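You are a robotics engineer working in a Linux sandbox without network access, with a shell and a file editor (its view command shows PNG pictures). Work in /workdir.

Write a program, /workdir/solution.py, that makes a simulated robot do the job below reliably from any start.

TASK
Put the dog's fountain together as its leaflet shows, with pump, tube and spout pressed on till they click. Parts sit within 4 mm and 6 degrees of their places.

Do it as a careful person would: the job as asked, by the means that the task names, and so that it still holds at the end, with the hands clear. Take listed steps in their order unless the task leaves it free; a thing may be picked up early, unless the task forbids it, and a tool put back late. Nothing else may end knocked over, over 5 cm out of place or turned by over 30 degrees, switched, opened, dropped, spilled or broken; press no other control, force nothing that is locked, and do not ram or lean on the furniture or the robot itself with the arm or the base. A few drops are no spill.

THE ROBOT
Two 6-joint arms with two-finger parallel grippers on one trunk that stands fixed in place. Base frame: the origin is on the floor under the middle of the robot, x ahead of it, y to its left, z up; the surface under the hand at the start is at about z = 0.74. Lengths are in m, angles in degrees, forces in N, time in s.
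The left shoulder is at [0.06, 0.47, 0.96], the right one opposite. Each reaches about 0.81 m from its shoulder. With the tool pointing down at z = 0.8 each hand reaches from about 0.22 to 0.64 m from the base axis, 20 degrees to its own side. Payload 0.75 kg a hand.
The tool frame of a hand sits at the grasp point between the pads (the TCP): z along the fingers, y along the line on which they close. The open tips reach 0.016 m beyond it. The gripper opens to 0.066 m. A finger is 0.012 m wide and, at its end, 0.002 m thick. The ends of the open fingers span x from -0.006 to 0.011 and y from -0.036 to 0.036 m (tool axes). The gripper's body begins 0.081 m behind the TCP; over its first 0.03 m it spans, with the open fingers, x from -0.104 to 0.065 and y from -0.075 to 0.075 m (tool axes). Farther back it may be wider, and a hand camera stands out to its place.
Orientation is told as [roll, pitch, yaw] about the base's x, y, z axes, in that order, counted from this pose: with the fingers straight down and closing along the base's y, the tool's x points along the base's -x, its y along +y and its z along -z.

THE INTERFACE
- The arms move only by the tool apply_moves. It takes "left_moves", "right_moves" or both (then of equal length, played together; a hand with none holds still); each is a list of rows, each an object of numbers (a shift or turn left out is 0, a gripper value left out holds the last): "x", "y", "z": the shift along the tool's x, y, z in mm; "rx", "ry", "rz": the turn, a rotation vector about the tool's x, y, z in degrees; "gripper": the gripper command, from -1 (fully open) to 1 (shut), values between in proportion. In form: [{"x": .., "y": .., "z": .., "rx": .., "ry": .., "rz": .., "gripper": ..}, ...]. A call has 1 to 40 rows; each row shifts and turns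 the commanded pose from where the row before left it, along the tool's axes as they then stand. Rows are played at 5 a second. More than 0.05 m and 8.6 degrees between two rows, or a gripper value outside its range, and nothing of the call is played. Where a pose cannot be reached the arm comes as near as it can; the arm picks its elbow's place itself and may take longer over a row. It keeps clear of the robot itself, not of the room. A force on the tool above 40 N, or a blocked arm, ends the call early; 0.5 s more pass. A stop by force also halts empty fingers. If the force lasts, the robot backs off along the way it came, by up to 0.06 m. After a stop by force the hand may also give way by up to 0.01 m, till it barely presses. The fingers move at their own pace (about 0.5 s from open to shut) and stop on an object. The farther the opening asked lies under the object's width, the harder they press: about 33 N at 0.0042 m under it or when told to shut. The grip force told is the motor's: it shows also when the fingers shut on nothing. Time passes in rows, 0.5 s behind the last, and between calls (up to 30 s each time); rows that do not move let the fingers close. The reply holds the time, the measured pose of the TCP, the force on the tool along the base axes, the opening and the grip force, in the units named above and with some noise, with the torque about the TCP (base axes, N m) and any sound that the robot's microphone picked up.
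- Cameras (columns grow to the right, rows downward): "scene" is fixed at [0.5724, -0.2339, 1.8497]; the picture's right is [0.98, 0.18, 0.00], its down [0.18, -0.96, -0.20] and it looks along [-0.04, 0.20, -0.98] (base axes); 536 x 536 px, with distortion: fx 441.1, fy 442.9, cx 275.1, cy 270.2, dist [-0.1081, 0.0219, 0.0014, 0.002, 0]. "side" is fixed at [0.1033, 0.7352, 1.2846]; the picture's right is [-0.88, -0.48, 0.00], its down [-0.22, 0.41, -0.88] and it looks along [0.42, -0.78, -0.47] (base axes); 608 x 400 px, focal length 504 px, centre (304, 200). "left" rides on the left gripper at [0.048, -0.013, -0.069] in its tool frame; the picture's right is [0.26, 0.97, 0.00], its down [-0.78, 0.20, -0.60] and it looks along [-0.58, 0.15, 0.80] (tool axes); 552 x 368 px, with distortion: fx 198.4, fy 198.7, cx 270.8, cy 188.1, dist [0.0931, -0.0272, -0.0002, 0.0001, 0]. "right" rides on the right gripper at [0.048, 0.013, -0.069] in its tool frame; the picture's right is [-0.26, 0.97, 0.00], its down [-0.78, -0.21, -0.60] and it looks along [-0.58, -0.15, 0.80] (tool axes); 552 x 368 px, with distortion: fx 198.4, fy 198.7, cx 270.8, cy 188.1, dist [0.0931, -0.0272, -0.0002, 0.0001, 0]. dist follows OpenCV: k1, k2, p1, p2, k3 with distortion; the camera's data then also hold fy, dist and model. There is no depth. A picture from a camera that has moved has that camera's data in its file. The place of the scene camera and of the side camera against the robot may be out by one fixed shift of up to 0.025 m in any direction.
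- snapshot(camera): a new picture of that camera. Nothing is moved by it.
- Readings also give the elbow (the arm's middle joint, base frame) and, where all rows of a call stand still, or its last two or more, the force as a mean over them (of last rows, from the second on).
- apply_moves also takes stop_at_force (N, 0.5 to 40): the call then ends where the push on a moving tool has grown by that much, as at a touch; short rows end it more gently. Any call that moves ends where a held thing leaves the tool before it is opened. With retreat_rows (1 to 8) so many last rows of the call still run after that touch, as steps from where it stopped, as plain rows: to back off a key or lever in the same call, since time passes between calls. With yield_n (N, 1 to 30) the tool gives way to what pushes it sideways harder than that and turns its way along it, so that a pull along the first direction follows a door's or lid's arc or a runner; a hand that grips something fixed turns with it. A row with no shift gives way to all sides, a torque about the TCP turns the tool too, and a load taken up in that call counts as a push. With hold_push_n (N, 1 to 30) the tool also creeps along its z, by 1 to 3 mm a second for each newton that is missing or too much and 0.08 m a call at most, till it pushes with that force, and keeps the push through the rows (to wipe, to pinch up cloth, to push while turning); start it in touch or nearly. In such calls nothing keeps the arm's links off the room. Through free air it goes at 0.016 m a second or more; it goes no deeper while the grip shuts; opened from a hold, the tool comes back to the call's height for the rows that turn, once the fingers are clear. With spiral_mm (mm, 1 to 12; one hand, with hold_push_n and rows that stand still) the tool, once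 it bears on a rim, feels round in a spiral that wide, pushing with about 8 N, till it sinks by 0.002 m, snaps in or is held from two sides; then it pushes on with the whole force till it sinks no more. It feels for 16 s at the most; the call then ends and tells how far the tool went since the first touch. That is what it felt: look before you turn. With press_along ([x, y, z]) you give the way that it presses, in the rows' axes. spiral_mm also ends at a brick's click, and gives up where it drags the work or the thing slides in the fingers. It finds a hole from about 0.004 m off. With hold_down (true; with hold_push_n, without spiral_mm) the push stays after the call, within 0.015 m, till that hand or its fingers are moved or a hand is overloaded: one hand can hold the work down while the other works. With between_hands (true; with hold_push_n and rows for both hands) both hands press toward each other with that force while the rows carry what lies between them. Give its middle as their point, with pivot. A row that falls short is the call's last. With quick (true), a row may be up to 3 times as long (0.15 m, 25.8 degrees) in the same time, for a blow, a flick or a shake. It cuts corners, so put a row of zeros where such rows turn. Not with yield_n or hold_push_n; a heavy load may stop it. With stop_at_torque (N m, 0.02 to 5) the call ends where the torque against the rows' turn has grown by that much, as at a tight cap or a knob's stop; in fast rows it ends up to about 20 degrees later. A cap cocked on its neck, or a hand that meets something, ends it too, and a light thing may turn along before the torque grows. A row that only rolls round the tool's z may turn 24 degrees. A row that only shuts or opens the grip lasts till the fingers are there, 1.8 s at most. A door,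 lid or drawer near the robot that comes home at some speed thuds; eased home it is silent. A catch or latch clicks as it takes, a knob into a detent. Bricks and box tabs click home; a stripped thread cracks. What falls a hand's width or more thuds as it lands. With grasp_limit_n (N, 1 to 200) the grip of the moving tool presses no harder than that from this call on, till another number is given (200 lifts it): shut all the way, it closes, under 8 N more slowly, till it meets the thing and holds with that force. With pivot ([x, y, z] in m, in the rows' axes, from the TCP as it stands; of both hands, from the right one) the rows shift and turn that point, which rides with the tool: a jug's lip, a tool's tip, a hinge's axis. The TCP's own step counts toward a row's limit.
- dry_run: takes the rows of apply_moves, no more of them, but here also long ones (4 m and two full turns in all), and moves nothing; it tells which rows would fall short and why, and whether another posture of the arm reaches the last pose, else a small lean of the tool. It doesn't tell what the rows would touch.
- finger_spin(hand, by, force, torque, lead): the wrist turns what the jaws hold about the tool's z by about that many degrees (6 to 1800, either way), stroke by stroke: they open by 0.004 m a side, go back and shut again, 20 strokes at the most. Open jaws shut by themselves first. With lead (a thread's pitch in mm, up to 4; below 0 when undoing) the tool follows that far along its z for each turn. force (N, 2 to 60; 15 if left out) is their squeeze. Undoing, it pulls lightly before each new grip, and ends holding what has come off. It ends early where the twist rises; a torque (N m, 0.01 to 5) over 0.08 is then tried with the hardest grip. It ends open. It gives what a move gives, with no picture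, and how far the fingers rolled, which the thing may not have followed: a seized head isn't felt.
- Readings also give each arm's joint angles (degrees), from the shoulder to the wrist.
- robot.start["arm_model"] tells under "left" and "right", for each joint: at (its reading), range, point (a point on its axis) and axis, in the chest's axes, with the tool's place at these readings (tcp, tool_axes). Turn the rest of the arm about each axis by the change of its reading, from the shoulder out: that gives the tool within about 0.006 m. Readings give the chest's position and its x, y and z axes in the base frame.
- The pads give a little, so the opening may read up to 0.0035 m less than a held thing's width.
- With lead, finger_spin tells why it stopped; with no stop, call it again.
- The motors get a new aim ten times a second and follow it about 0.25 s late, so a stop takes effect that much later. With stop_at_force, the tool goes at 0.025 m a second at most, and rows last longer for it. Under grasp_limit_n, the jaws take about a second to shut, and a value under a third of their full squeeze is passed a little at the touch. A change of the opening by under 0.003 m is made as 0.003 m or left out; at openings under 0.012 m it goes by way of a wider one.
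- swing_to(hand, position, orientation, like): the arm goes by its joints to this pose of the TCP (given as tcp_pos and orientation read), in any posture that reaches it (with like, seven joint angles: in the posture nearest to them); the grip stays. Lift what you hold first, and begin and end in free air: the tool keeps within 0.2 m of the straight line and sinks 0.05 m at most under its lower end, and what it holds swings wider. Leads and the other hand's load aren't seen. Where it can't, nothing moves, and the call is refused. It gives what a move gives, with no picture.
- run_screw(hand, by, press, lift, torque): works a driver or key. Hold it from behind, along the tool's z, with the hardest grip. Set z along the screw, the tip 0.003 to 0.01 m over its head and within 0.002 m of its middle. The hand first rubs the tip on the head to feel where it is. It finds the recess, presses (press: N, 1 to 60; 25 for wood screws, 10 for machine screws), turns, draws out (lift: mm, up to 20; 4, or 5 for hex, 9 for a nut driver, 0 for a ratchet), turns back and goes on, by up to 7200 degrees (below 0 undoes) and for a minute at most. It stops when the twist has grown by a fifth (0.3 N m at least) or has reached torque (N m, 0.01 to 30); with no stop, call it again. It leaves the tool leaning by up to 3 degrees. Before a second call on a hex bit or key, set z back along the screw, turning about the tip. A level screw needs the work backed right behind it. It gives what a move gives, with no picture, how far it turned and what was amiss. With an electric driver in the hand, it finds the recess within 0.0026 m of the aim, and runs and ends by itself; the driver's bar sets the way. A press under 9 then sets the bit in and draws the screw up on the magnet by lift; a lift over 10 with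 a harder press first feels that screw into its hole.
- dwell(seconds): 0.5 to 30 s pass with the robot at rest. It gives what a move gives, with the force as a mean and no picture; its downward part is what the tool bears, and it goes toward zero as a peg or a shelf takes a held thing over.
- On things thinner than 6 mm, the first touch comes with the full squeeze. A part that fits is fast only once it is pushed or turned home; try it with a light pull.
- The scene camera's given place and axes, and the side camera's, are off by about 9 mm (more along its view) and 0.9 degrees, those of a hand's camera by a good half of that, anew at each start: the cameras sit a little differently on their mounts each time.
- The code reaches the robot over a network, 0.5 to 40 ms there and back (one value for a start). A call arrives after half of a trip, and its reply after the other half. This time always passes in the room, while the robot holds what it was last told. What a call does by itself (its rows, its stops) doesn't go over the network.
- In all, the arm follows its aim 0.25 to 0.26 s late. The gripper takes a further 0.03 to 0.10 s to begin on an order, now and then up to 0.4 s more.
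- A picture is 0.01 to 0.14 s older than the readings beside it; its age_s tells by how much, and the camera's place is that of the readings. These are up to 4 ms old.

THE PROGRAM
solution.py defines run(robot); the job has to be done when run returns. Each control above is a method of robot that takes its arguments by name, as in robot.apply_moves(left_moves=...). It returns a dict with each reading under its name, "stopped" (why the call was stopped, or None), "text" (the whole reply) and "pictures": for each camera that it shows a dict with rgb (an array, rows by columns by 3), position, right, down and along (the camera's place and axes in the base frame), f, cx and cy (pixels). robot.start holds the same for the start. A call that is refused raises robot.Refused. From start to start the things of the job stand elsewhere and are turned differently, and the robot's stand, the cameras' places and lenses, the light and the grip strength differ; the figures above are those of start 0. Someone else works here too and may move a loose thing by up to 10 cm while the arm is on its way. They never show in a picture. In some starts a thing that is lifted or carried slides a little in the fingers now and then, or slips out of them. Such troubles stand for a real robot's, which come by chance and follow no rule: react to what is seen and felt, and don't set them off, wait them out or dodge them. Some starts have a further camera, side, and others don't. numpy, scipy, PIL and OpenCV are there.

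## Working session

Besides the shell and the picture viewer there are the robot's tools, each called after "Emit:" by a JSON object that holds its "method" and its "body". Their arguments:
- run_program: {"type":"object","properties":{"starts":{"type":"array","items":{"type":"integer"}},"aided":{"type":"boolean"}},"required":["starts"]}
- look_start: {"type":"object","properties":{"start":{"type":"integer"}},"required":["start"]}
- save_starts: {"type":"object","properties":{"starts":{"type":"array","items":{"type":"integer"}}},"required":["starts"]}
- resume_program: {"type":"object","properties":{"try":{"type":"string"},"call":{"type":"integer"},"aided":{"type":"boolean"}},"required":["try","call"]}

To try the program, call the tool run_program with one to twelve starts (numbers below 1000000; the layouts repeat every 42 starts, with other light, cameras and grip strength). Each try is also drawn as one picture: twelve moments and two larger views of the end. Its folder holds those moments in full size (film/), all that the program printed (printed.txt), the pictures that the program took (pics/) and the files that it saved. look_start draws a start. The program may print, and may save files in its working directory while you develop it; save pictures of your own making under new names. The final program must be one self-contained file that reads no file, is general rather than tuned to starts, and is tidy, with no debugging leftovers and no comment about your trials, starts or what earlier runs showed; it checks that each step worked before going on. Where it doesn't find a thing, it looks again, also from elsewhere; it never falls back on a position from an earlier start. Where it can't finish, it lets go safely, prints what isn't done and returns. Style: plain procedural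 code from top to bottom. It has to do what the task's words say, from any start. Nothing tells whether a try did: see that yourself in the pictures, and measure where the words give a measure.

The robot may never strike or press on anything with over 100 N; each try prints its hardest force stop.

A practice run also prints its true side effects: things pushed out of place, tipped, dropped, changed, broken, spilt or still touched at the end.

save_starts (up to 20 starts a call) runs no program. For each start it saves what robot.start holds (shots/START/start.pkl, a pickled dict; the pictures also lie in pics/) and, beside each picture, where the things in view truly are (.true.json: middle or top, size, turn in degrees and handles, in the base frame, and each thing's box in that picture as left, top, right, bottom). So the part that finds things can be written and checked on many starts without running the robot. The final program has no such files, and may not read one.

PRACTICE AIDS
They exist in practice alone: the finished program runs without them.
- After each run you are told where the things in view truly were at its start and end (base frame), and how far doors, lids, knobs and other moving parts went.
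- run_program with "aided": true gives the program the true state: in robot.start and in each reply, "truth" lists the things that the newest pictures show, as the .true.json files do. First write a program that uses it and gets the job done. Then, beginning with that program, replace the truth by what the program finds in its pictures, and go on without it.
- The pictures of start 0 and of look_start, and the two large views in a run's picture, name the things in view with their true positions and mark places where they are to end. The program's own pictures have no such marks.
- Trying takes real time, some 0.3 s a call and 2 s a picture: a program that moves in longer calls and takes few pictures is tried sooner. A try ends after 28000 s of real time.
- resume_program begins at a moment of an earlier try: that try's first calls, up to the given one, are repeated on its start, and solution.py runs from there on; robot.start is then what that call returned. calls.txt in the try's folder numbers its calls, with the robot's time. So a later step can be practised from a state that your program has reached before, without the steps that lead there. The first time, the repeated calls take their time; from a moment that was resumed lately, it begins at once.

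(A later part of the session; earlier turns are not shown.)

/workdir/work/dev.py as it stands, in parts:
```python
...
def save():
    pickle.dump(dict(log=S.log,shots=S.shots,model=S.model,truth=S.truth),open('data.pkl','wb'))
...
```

Emit:
{"method": "run_program", "body": {"starts": [455,456,457,458,459,461,536,1234,2024,3333,7777,54321]}}

```text
start 455: the program ran to its end; ended at 666 s after 548 calls; force stops 0; side effects: none; picture: runs/079_start455/film.png
truly, at the start (base frame, m): fountain basin middle [0.579, -0.11, 0.787], turned 174.0 degrees; foam ring middle [0.312, -0.117, 0.761], turned 62.0 degrees; filter tray middle [0.588, 0.269, 0.762], turned 25.0 degrees; carbon filter middle [0.395, 0.327, 0.757], turned 76.0 degrees; carbon filter middle [0.432, 0.098, 0.757], turned 8.0 degrees; drinking plate middle [0.484, -0.408, 0.762], turned -52.0 degrees; water pump middle [0.585, 0.056, 0.77], turned -46.0 degrees; riser tube middle [0.37, -0.145, 0.788], turned -91.0 degrees; spout cap middle [0.347, -0.194, 0.763], turned -80.0 degrees; beige work board middle [0.472, -0.063, 0.749], turned -91.0 degrees
truly, at the end (base frame, m): fountain basin middle [0.355, -0.041, 0.787], turned -175.0 degrees; foam ring middle [0.356, -0.041, 0.772], turned 93.0 degrees; filter tray middle [0.356, -0.043, 0.808], turned 5.0 degrees; carbon filter middle [0.3, -0.048, 0.807], turned 74.0 degrees; carbon filter middle [0.412, -0.039, 0.807], turned 33.0 degrees; drinking plate middle [0.356, -0.041, 0.83], turned 4.0 degrees; water pump middle [0.355, -0.041, 0.776], turned -62.0 degrees; riser tube middle [0.355, -0.041, 0.824], turned -85.0 degrees; spout cap middle [0.355, -0.041, 0.864], turned -67.0 degrees; folded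 blue shorts middle [0.462, 0.645, 0.764], turned -89.0 degrees; folded grey shorts middle [0.454, 0.642, 0.748], turned -91.0 degrees
Trouble: the first filter is not where it was.
The fountain is put together.

start 456: the program ran to its end; ended at 607 s after 480 calls; force stops 0; side effects: none; picture: runs/079_start456/film.png
truly, at the start (base frame, m): fountain basin middle [0.553, -0.063, 0.787], turned -112.0 degrees; foam ring middle [0.299, -0.068, 0.761], turned 51.0 degrees; filter tray middle [0.544, 0.276, 0.762], turned 53.0 degrees; carbon filter middle [0.327, 0.176, 0.757], turned -105.0 degrees; carbon filter middle [0.317, 0.073, 0.757], turned -99.0 degrees; drinking plate middle [0.538, -0.311, 0.762], turned -168.0 degrees; water pump middle [0.471, 0.117, 0.77], turned 152.0 degrees; riser tube middle [0.337, -0.129, 0.788], turned -92.0 degrees; spout cap middle [0.347, -0.216, 0.763], turned 45.0 degrees; beige work board middle [0.44, -0.046, 0.749], turned -92.0 degrees
truly, at the end (base frame, m): fountain basin middle [0.409, 0.006, 0.787], turned -121.0 degrees; foam ring middle [0.408, 0.007, 0.772], turned 32.0 degrees; filter tray middle [0.41, 0.006, 0.808], turned 59.0 degrees; carbon filter middle [0.439, 0.053, 0.807], turned -126.0 degrees; carbon filter middle [0.381, -0.043, 0.807], turned -140.0 degrees; drinking plate middle [0.41, 0.007, 0.83], turned -121.0 degrees; water pump middle [0.409, 0.006, 0.776], turned 123.0 degrees; riser tube middle [0.409, 0.006, 0.824], turned -90.0 degrees; spout cap middle [0.409, 0.006, 0.864], turned 55.0 degrees; folded blue shorts middle [0.412, 0.695, 0.764], turned -89.0 degrees; folded grey shorts middle [0.404, 0.692, 0.748], turned -91.0 degrees
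The fountain is put together.

start 457: the program ran to its end; ended at 600 s after 500 calls; force stops 0; side effects: none; picture: runs/079_start457/film.png
truly, at the start (base frame, m): fountain basin middle [0.525, 0.013, 0.787], turned 92.0 degrees; foam ring middle [0.321, -0.001, 0.761], turned 117.0 degrees; filter tray middle [0.485, 0.375, 0.762], turned 113.0 degrees; carbon filter middle [0.441, 0.174, 0.757], turned -58.0 degrees; carbon filter middle [0.302, 0.226, 0.757], turned 93.0 degrees; drinking plate middle [0.491, -0.297, 0.762], turned -86.0 degrees; water pump middle [0.366, 0.103, 0.77], turned -151.0 degrees; riser tube middle [0.365, -0.082, 0.788], turned -84.0 degrees; spout cap middle [0.342, -0.165, 0.763], turned 109.0 degrees; beige work board middle [0.456, 0.013, 0.749], turned -84.0 degrees
truly, at the end (base frame, m): fountain basin middle [0.405, 0.018, 0.787], turned 118.0 degrees; foam ring middle [0.406, 0.019, 0.772], turned 116.0 degrees; filter tray middle [0.405, 0.017, 0.808], turned 118.0 degrees; carbon filter middle [0.379, 0.066, 0.807], turned -87.0 degrees; carbon filter middle [0.432, -0.033, 0.807], turned 62.0 degrees; drinking plate middle [0.405, 0.019, 0.83], turned -62.0 degrees; water pump middle [0.405, 0.018, 0.776], turned -79.0 degrees; riser tube middle [0.405, 0.018, 0.824], turned -55.0 degrees; spout cap middle [0.405, 0.018, 0.864], turned 116.0 degrees; folded blue shorts middle [0.412, 0.695, 0.764], turned -89.0 degrees; folded grey shorts middle [0.404, 0.692, 0.748], turned -91.0 degrees
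The fountain is put together.

start 458: the program ran to its end; ended at 626 s after 511 calls; force stops 0; side effects: none; picture: runs/079_start458/film.png
truly, at the start (base frame, m): fountain basin middle [0.481, -0.061, 0.787], turned 86.0 degrees; foam ring middle [0.333, -0.022, 0.761], turned -53.0 degrees; filter tray middle [0.603, 0.193, 0.762], turned 133.0 degrees; carbon filter middle [0.357, 0.387, 0.757], turned -113.0 degrees; carbon filter middle [0.356, 0.226, 0.757], turned 39.0 degrees; drinking plate middle [0.466, -0.331, 0.762], turned -91.0 degrees; water pump middle [0.384, 0.109, 0.77], turned 82.0 degrees; riser tube middle [0.361, -0.09, 0.788], turned -91.0 degrees; spout cap middle [0.347, -0.162, 0.763], turned -114.0 degrees; beige work board middle [0.463, -0.007, 0.749], turned -91.0 degrees
truly, at the end (base frame, m): fountain basin middle [0.395, 0.026, 0.787], turned 117.0 degrees; foam ring middle [0.395, 0.026, 0.772], turned -64.0 degrees; filter tray middle [0.394, 0.025, 0.808], turned 117.0 degrees; carbon filter middle [0.368, 0.075, 0.807], turned -145.0 degrees; carbon filter middle [0.42, -0.025, 0.807], turned 5.0 degrees; drinking plate middle [0.394, 0.027, 0.83], turned -63.0 degrees; water pump middle [0.395, 0.026, 0.776], turned 160.0 degrees; riser tube middle [0.395, 0.026, 0.824], turned -62.0 degrees; spout cap middle [0.395, 0.026, 0.864], turned -105.0 degrees; folded blue shorts middle [0.462, 0.745, 0.764], turned -89.0 degrees; folded grey shorts middle [0.454, 0.742, 0.748], turned -91.0 degrees
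Trouble: the ring has slipped in the fingers.
Trouble: the first filter is not where it was.
The fountain is put together.

start 459: the program ran to its end; ended at 635 s after 515 calls; force stops 0; side effects: none; picture: runs/079_start459/film.png
truly, at the start (base frame, m): fountain basin middle [0.532, -0.017, 0.787], turned -143.0 degrees; foam ring middle [0.308, -0.004, 0.761], turned 179.0 degrees; filter tray middle [0.586, 0.206, 0.762], turned 172.0 degrees; carbon filter middle [0.351, 0.328, 0.757], turned -166.0 degrees; carbon filter middle [0.354, 0.236, 0.757], turned 11.0 degrees; drinking plate middle [0.526, -0.284, 0.762], turned -117.0 degrees; water pump middle [0.359, 0.122, 0.77], turned 107.0 degrees; riser tube middle [0.361, -0.101, 0.788], turned -91.0 degrees; spout cap middle [0.307, -0.11, 0.763], turned -174.0 degrees; beige work board middle [0.463, -0.017, 0.749], turned -91.0 degrees
truly, at the end (base frame, m): fountain basin middle [0.437, 0.004, 0.787], turned -124.0 degrees; foam ring middle [0.438, 0.004, 0.772], turned -177.0 degrees; filter tray middle [0.436, 0.005, 0.808], turned 56.0 degrees; carbon filter middle [0.404, -0.041, 0.807], turned 95.0 degrees; carbon filter middle [0.467, 0.052, 0.807], turned -34.0 degrees; drinking plate middle [0.437, 0.005, 0.83], turned -123.0 degrees; water pump middle [0.437, 0.004, 0.776], turned 105.0 degrees; riser tube middle [0.437, 0.004, 0.824], turned -91.0 degrees; spout cap middle [0.437, 0.004, 0.864], turned -177.0 degrees; folded blue shorts middle [0.462, 0.745, 0.764], turned -89.0 degrees
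The fountain is put together.

start 461: the program ran to its end; ended at 599 s after 479 calls; force stops 0; side effects: none; picture: runs/079_start461/film.png
truly, at the start (base frame, m): fountain basin middle [0.554, 0.024, 0.787], turned 118.0 degrees; foam ring middle [0.33, 0.005, 0.761], turned -91.0 degrees; filter tray middle [0.511, 0.295, 0.762], turned -97.0 degrees; carbon filter middle [0.356, 0.333, 0.757], turned -82.0 degrees; carbon filter middle [0.374, 0.197, 0.757], turned 37.0 degrees; drinking plate middle [0.47, -0.268, 0.762], turned -91.0 degrees; water pump middle [0.332, 0.095, 0.77], turned -91.0 degrees; riser tube middle [0.328, -0.08, 0.788], turned -91.0 degrees; spout cap middle [0.351, -0.305, 0.763], turned -69.0 degrees; beige work board middle [0.43, 0.003, 0.749], turned -91.0 degrees
truly, at the end (base frame, m): fountain basin middle [0.366, 0.028, 0.787], turned 147.0 degrees; foam ring middle [0.366, 0.028, 0.772], turned -69.0 degrees; filter tray middle [0.367, 0.027, 0.808], turned 146.0 degrees; carbon filter middle [0.321, 0.058, 0.807], turned -85.0 degrees; carbon filter middle [0.412, -0.004, 0.807], turned -2.0 degrees; drinking plate middle [0.367, 0.028, 0.83], turned -34.0 degrees; water pump middle [0.366, 0.028, 0.776], turned -85.0 degrees; riser tube middle [0.366, 0.028, 0.824], turned -37.0 degrees; spout cap middle [0.366, 0.028, 0.864], turned -43.0 degrees; folded blue shorts middle [0.412, 0.695, 0.764], turned -89.0 degrees; folded grey shorts middle [0.404, 0.692, 0.748], turned -91.0 degrees
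The fountain is put together.

start 536: the program ran to its end; ended at 732 s after 574 calls; force stops 0; side effects: none; picture: runs/079_start536/film.png
truly, at the start (base frame, m): fountain basin middle [0.628, -0.115, 0.787], turned 79.0 degrees; foam ring middle [0.356, -0.226, 0.761], turned -85.0 degrees; filter tray middle [0.593, 0.222, 0.762], turned -131.0 degrees; carbon filter middle [0.409, 0.218, 0.757], turned -178.0 degrees; carbon filter middle [0.381, 0.073, 0.757], turned -150.0 degrees; drinking plate middle [0.563, -0.425, 0.762], turned -55.0 degrees; water pump middle [0.453, 0.018, 0.77], turned -89.0 degrees; riser tube middle [0.413, -0.207, 0.788], turned -90.0 degrees; spout cap middle [0.329, -0.364, 0.758], turned 153.0 degrees; beige work board middle [0.513, -0.123, 0.749], turned -90.0 degrees
truly, at the end (base frame, m): fountain basin middle [0.392, -0.042, 0.787], turned 13.0 degrees; foam ring middle [0.392, -0.043, 0.772], turned -166.0 degrees; filter tray middle [0.391, -0.041, 0.808], turned -167.0 degrees; carbon filter middle [0.336, -0.053, 0.807], turned -177.0 degrees; carbon filter middle [0.446, -0.027, 0.807], turned -113.0 degrees; drinking plate middle [0.392, -0.042, 0.83], turned 12.0 degrees; water pump middle [0.392, -0.042, 0.776], turned -138.0 degrees; riser tube middle [0.392, -0.042, 0.824], turned -142.0 degrees; spout cap middle [0.392, -0.042, 0.864], turned -41.0 degrees; folded blue shorts middle [0.462, 0.645, 0.764], turned -89.0 degrees; folded grey shorts middle [0.454, 0.642, 0.748], turned -91.0 degrees
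The fountain is put together.

start 1234: the program ran to its end; ended at 633 s after 515 calls; force stops 0; side effects: none; picture: runs/079_start1234/film.png
truly, at the start (base frame, m): fountain basin middle [0.539, 0.003, 0.787], turned 172.0 degrees; foam ring middle [0.271, 0.168, 0.76], turned 0.0 degrees; filter tray middle [0.558, 0.304, 0.762], turned -5.0 degrees; carbon filter middle [0.397, 0.357, 0.757], turned 175.0 degrees; carbon filter middle [0.523, 0.161, 0.757], turned 109.0 degrees; drinking plate middle [0.528, -0.308, 0.762], turned -104.0 degrees; water pump middle [0.363, 0.17, 0.77], turned 106.0 degrees; riser tube middle [0.334, -0.037, 0.788], turned -92.0 degrees; spout cap middle [0.374, -0.18, 0.763], turned 146.0 degrees; beige work board middle [0.436, 0.045, 0.749], turned -92.0 degrees
truly, at the end (base frame, m): fountain basin middle [0.32, 0.069, 0.787], turned 174.0 degrees; foam ring middle [0.319, 0.069, 0.772], turned 172.0 degrees; filter tray middle [0.321, 0.068, 0.808], turned -7.0 degrees; carbon filter middle [0.377, 0.061, 0.807], turned 165.0 degrees; carbon filter middle [0.266, 0.074, 0.807], turned 113.0 degrees; drinking plate middle [0.319, 0.068, 0.83], turned -6.0 degrees; water pump middle [0.32, 0.069, 0.776], turned 93.0 degrees; riser tube middle [0.32, 0.069, 0.824], turned -24.0 degrees; spout cap middle [0.32, 0.069, 0.864], turned 170.0 degrees; folded blue shorts middle [0.412, 0.745, 0.764], turned -89.0 degrees; folded grey shorts middle [0.404, 0.742, 0.748], turned -91.0 degrees
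The fountain is put together.

start 2024: the program ran to its end; ended at 646 s after 519 calls; force stops 0; side effects: none; picture: runs/079_start2024/film.png
truly, at the start (base frame, m): fountain basin middle [0.554, -0.013, 0.787], turned -10.0 degrees; foam ring middle [0.378, 0.075, 0.761], turned 28.0 degrees; filter tray middle [0.574, 0.325, 0.762], turned 76.0 degrees; carbon filter middle [0.357, 0.346, 0.757], turned -128.0 degrees; carbon filter middle [0.435, 0.195, 0.757], turned 71.0 degrees; drinking plate middle [0.531, -0.323, 0.762], turned 89.0 degrees; water pump middle [0.43, 0.342, 0.77], turned 1.0 degrees; riser tube middle [0.377, -0.097, 0.788], turned -89.0 degrees; spout cap middle [0.39, -0.168, 0.763], turned 136.0 degrees; beige work board middle [0.476, -0.01, 0.749], turned -89.0 degrees
truly, at the end (base frame, m): fountain basin middle [0.358, 0.027, 0.787], turned 0.0 degrees; foam ring middle [0.358, 0.026, 0.772], turned 49.0 degrees; filter tray middle [0.358, 0.026, 0.808], turned 0.0 degrees; carbon filter middle [0.303, 0.026, 0.807], turned -157.0 degrees; carbon filter middle [0.415, 0.026, 0.807], turned 61.0 degrees; drinking plate middle [0.358, 0.027, 0.83], turned -180.0 degrees; water pump middle [0.358, 0.027, 0.776], turned 13.0 degrees; riser tube middle [0.358, 0.027, 0.824], turned -63.0 degrees; spout cap middle [0.358, 0.027, 0.864], turned 156.0 degrees; folded blue shorts middle [0.412, 0.745, 0.764], turned -89.0 degrees; folded grey shorts middle [0.404, 0.742, 0.748], turned -91.0 degrees
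Trouble: the tray is not where it was.
The fountain is put together.

start 3333: the program ran to its end; ended at 662 s after 543 calls; force stops 0; side effects: none; picture: runs/079_start3333/film.png
truly, at the start (base frame, m): fountain basin middle [0.55, 0.106, 0.787], turned -104.0 degrees; foam ring middle [0.33, 0.038, 0.761], turned -103.0 degrees; filter tray middle [0.523, 0.326, 0.762], turned 171.0 degrees; carbon filter middle [0.355, 0.375, 0.757], turned -93.0 degrees; carbon filter middle [0.304, 0.281, 0.757], turned 36.0 degrees; drinking plate middle [0.525, -0.172, 0.762], turned -29.0 degrees; water pump middle [0.323, 0.155, 0.77], turned -89.0 degrees; riser tube middle [0.325, -0.02, 0.788], turned -89.0 degrees; spout cap middle [0.318, -0.227, 0.763], turned 80.0 degrees; beige work board middle [0.424, 0.066, 0.749], turned -89.0 degrees
truly, at the end (base frame, m): fountain basin middle [0.395, 0.047, 0.787], turned -58.0 degrees; foam ring middle [0.395, 0.046, 0.772], turned -8.0 degrees; filter tray middle [0.396, 0.046, 0.808], turned 122.0 degrees; carbon filter middle [0.367, 0.094, 0.807], turned -81.0 degrees; carbon filter middle [0.427, -0.002, 0.807], turned 51.0 degrees; drinking plate middle [0.395, 0.047, 0.83], turned -58.0 degrees; water pump middle [0.395, 0.047, 0.776], turned -27.0 degrees; riser tube middle [0.395, 0.047, 0.824], turned -13.0 degrees; spout cap middle [0.395, 0.047, 0.864], turned 84.0 degrees; folded blue shorts middle [0.412, 0.795, 0.764], turned -89.0 degrees; folded grey shorts middle [0.404, 0.792, 0.748], turned -91.0 degrees
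Trouble: the ring has slipped in the fingers.
Trouble: the left arm stopped in row 1 (left hand): the held thing left the tool; the commanded pose is now the measured one.
The fountain is put together.

start 7777: the program ran to its end; ended at 765 s after 643 calls; force stops 1, the hardest at 47 N; side effects: none; picture: runs/079_start7777/film.png
truly, at the start (base frame, m): fountain basin middle [0.513, -0.177, 0.787], turned 84.0 degrees; foam ring middle [0.321, -0.015, 0.76], turned -96.0 degrees; filter tray middle [0.583, 0.215, 0.762], turned -94.0 degrees; carbon filter middle [0.414, 0.271, 0.757], turned -28.0 degrees; carbon filter middle [0.417, 0.034, 0.757], turned -36.0 degrees; drinking plate middle [0.525, -0.451, 0.762], turned 89.0 degrees; water pump middle [0.38, 0.112, 0.77], turned 21.0 degrees; riser tube middle [0.376, -0.22, 0.788], turned -94.0 degrees; spout cap middle [0.369, -0.115, 0.763], turned -98.0 degrees; beige work board middle [0.482, -0.142, 0.749], turned -94.0 degrees
truly, at the end (base frame, m): fountain basin middle [0.375, 0.03, 0.787], turned 151.0 degrees; foam ring middle [0.376, 0.03, 0.772], turned -97.0 degrees; filter tray middle [0.376, 0.031, 0.808], turned -29.0 degrees; carbon filter middle [0.327, 0.059, 0.807], turned -61.0 degrees; carbon filter middle [0.425, 0.003, 0.807], turned -7.0 degrees; drinking plate middle [0.375, 0.032, 0.83], turned 151.0 degrees; water pump middle [0.375, 0.03, 0.776], turned 72.0 degrees; riser tube middle [0.375, 0.03, 0.824], turned -31.0 degrees; spout cap middle [0.375, 0.03, 0.864], turned -88.0 degrees; folded blue shorts middle [0.462, 0.645, 0.764], turned -89.0 degrees; folded grey shorts middle [0.454, 0.642, 0.748], turned -91.0 degrees
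Trouble: the right arm stopped in row 2 (right hand): the force on the tool passed its limit at 47 N (the readings are from after the stop); the commanded pose is now the measured one.
The fountain is put together.

start 54321: the program ran to its end; ended at 607 s after 482 calls; force stops 0; side effects: none; picture: runs/079_start54321/film.png
truly, at the start (base frame, m): fountain basin middle [0.55, 0.107, 0.787], turned -104.0 degrees; foam ring middle [0.33, 0.038, 0.761], turned -103.0 degrees; filter tray middle [0.523, 0.326, 0.762], turned 171.0 degrees; carbon filter middle [0.355, 0.376, 0.757], turned -93.0 degrees; carbon filter middle [0.304, 0.281, 0.757], turned 36.0 degrees; drinking plate middle [0.525, -0.172, 0.762], turned -29.0 degrees; water pump middle [0.323, 0.155, 0.77], turned -89.0 degrees; riser tube middle [0.325, -0.02, 0.788], turned -89.0 degrees; spout cap middle [0.318, -0.227, 0.763], turned 80.0 degrees; beige work board middle [0.424, 0.066, 0.749], turned -89.0 degrees
truly, at the end (base frame, m): fountain basin middle [0.401, 0.052, 0.787], turned -69.0 degrees; foam ring middle [0.402, 0.052, 0.772], turned -51.0 degrees; filter tray middle [0.402, 0.05, 0.808], turned 111.0 degrees; carbon filter middle [0.383, 0.103, 0.807], turned -143.0 degrees; carbon filter middle [0.422, -0.003, 0.807], turned 6.0 degrees; drinking plate middle [0.402, 0.053, 0.83], turned -70.0 degrees; water pump middle [0.401, 0.052, 0.776], turned -49.0 degrees; riser tube middle [0.401, 0.052, 0.824], turned -34.0 degrees; spout cap middle [0.401, 0.052, 0.864], turned 81.0 degrees; folded blue shorts middle [0.412, 0.795, 0.764], turned -89.0 degrees; folded grey shorts middle [0.404, 0.792, 0.748], turned -91.0 degrees
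The fountain is put together.
```

View /workdir/runs/079_start7777/film.png

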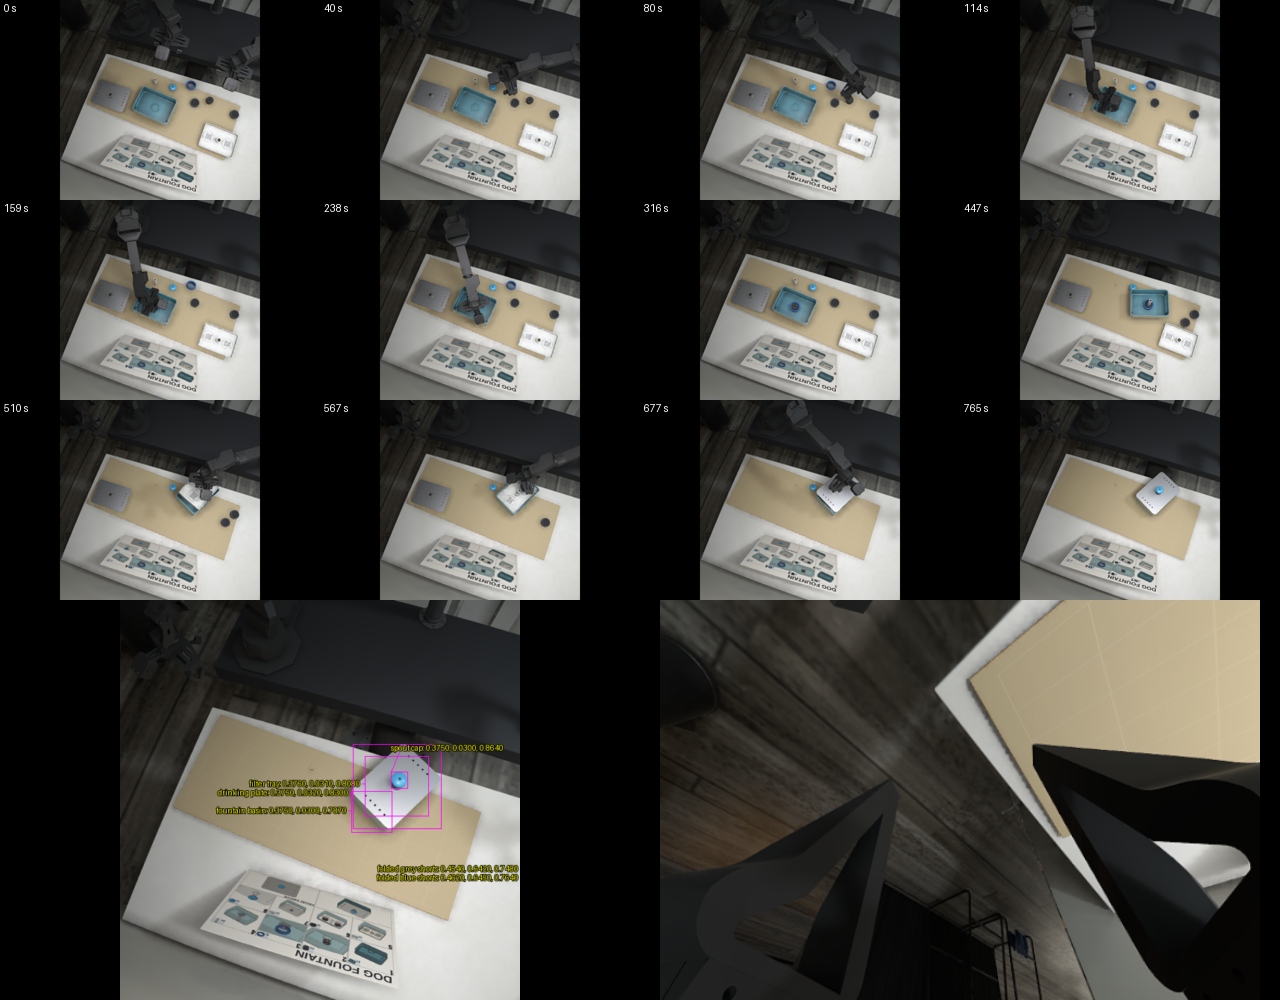

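```bash
cd /workdir; cmp solution.py runs/079_start7777/solution.py && echo same; grep -h Trouble runs/07[6-9]_*/printed.txt | sed 's/row [0-9]*/row/; s/left\b arm/X arm/; s/right arm/X arm/; s/(.* hand)//' | cut -c1-90 | sort | uniq -c; echo; grep -l -E "left the tool|slipped" runs/07[6-9]_*/printed.txt; echo; grep -l "not where it was" runs/07[6-9]_*/printed.txt | wc -l; grep -n swing_to runs/079_start7777/calls.txt; ls runs/079_start7777/pics | wc -l; ls runs/079_start7777/pics | grep png | tr '\n' ' '
```

```text
same
      1 Trouble: the X arm stopped in row : the force on the tool passed its limit at 47 N (the re
      5 Trouble: the X arm stopped in row : the held thing left the tool; the commanded pose is no
      1 Trouble: the cap is not where it was.
      3 Trouble: the first filter is not where it was.
      1 Trouble: the plate is not where it was.
      2 Trouble: the pump is not where it was.
      2 Trouble: the ring has slipped in the fingers.
      3 Trouble: the tray is not where it was.

runs/077_start421/printed.txt
runs/077_start429/printed.txt
runs/078_start448/printed.txt
runs/078_start451/printed.txt
runs/079_start3333/printed.txt
runs/079_start458/printed.txt

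10
1:1 0.8 s swing_to
3:3 4.8 s swing_to
133:133 170.9 s swing_to
226:226 277.8 s swing_to
198
000_left.png 000_right.png 000_scene.png 000_side.png 007_scene.png 011_left.png 015_left.png 019_left.png 023_left.png 028_right.png 032_right.png 036_right.png 040_right.png 044_scene.png 046_scene.png 052_right.png 058_right.png 071_right.png 076_right.png 079_right.png 091_right.png 104_right.png 117_right.png 128_right.png 154_right.png 161_right.png 172_right.png 178_scene.png 183_right.png 186_right.png 201_right.png 205_right.png 208_right.png 233_scene.png 238_right.png 243_right.png 257_right.png 262_right.png 265_right.png 288_right.png 290_right.png 292_right.png 296_scene.png 300_right.png 303_right.png 317_right.png 321_right.png 324_right.png 343_scene.png 348_left.png 353_left.png 362_left.png 366_left.png 375_left.png 380_scene.png 385_right.png 388_right.png 403_right.png 407_scene.png 410_left.png 415_left.png 418_left.png 433_left.png 437_scene.png 440_left.png 445_left.png 448_left.png 455_left.png 461_left.png 480_left.png 485_scene.png 490_left.png 496_left.png 505_left.png 509_left.png 513_left.png 529_left.png 533_scene.png 538_left.png 541_left.png 549_left.png 553_left.png 556_left.png 577_left.png 581_scene.png 584_right.png 589_right.png 592_right.png 599_right.png 604_right.png 621_right.png 624_scene.png 629_right.png 633_right.png 649_right.png 652_right.png 655_right.png 668_right.png 677_right.png 
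```

```bash
cd /workdir; sed -n '105,160p;205,235p' runs/079_start7777/calls.txt | awk '{printf "%s:%s:%s  ", $1,$2,substr($4,1,5)}'; echo; python3 - <<'E'
from PIL import Image, ImageDraw
names=['104_right','117_right','128_right','154_right','161_right','172_right','205_right','208_right','238_right']
sheet=Image.new('RGB',(552*3,368*3))
for i,n in enumerate(names):
    im=Image.open(f'runs/079_start7777/pics/{n}.png').convert('RGB'); ImageDraw.Draw(im).text((5,5),n,fill='yellow')
    sheet.paste(im,(552*(i%3),368*(i//3)))
sheet.save('work/m7777.png')
E
```

```text
105:144.6:apply  106:145.7:dwell  107:145.7:snaps  108:147.2:apply  109:148.2:apply  110:149.1:apply  111:150.1:apply  112:151.0:apply  113:151.9:apply  114:152.9:apply  115:153.8:apply  116:154.7:apply  117:155.7:apply  118:156.6:apply  119:157.5:apply  120:158.5:apply  121:159.4:apply  122:160.3:apply  123:161.3:apply  124:162.2:apply  125:163.1:apply  126:164.1:apply  127:165.0:apply  128:165.9:apply  129:166.7:apply  130:167.7:dwell  131:167.7:snaps  132:170.2:apply  133:170.9:swing  134:173.2:apply  135:174.7:apply  136:175.7:dwell  137:175.7:snaps  138:177.3:apply  139:178.3:apply  140:179.3:apply  141:180.4:apply  142:181.4:apply  143:182.3:apply  144:183.7:apply  145:185.6:apply  146:186.6:dwell  147:186.7:snaps  148:187.9:apply  149:188.7:apply  150:191.2:apply  151:192.2:dwell  152:192.3:snaps  153:194.1:apply  154:196.4:apply  155:197.4:apply  156:198.4:dwell  157:198.4:snaps  158:199.8:apply  159:200.8:dwell  160:200.8:snaps  205:256.1:apply  206:257.3:apply  207:258.3:dwell  208:258.3:snaps  209:259.7:apply  210:260.6:apply  211:261.6:dwell  212:261.6:snaps  213:262.6:apply  214:263.5:apply  215:264.4:apply  216:265.4:apply  217:266.3:apply  218:267.3:apply  219:268.4:apply  220:271.4:dwell  221:272.3:apply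  222:273.9:apply  223:275.2:apply  224:276.2:dwell  225:276.2:snaps  226:277.8:swing  227:279.9:apply  228:281.1:apply  229:282.1:dwell  230:282.1:snaps  231:283.9:apply  232:285.0:dwell  233:285.0:snaps  234:286.5:apply  235:287.5:apply  
```

View /workdir/work/m7777.png

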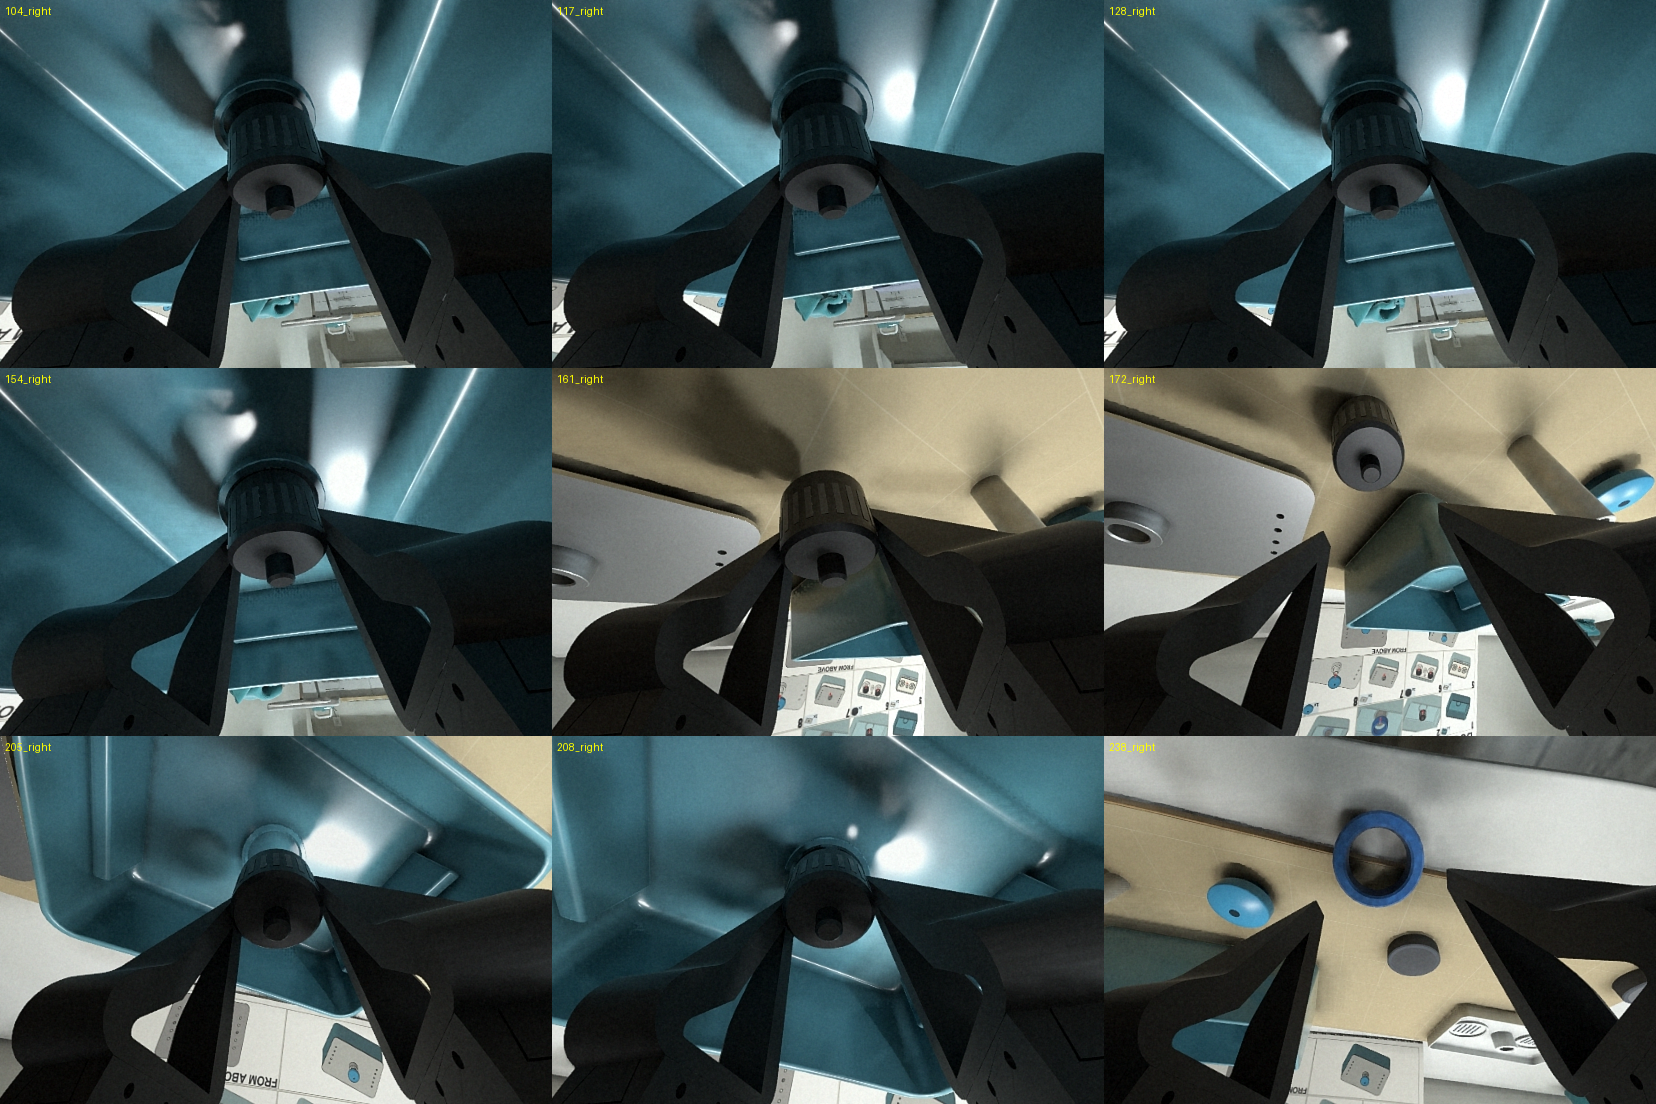

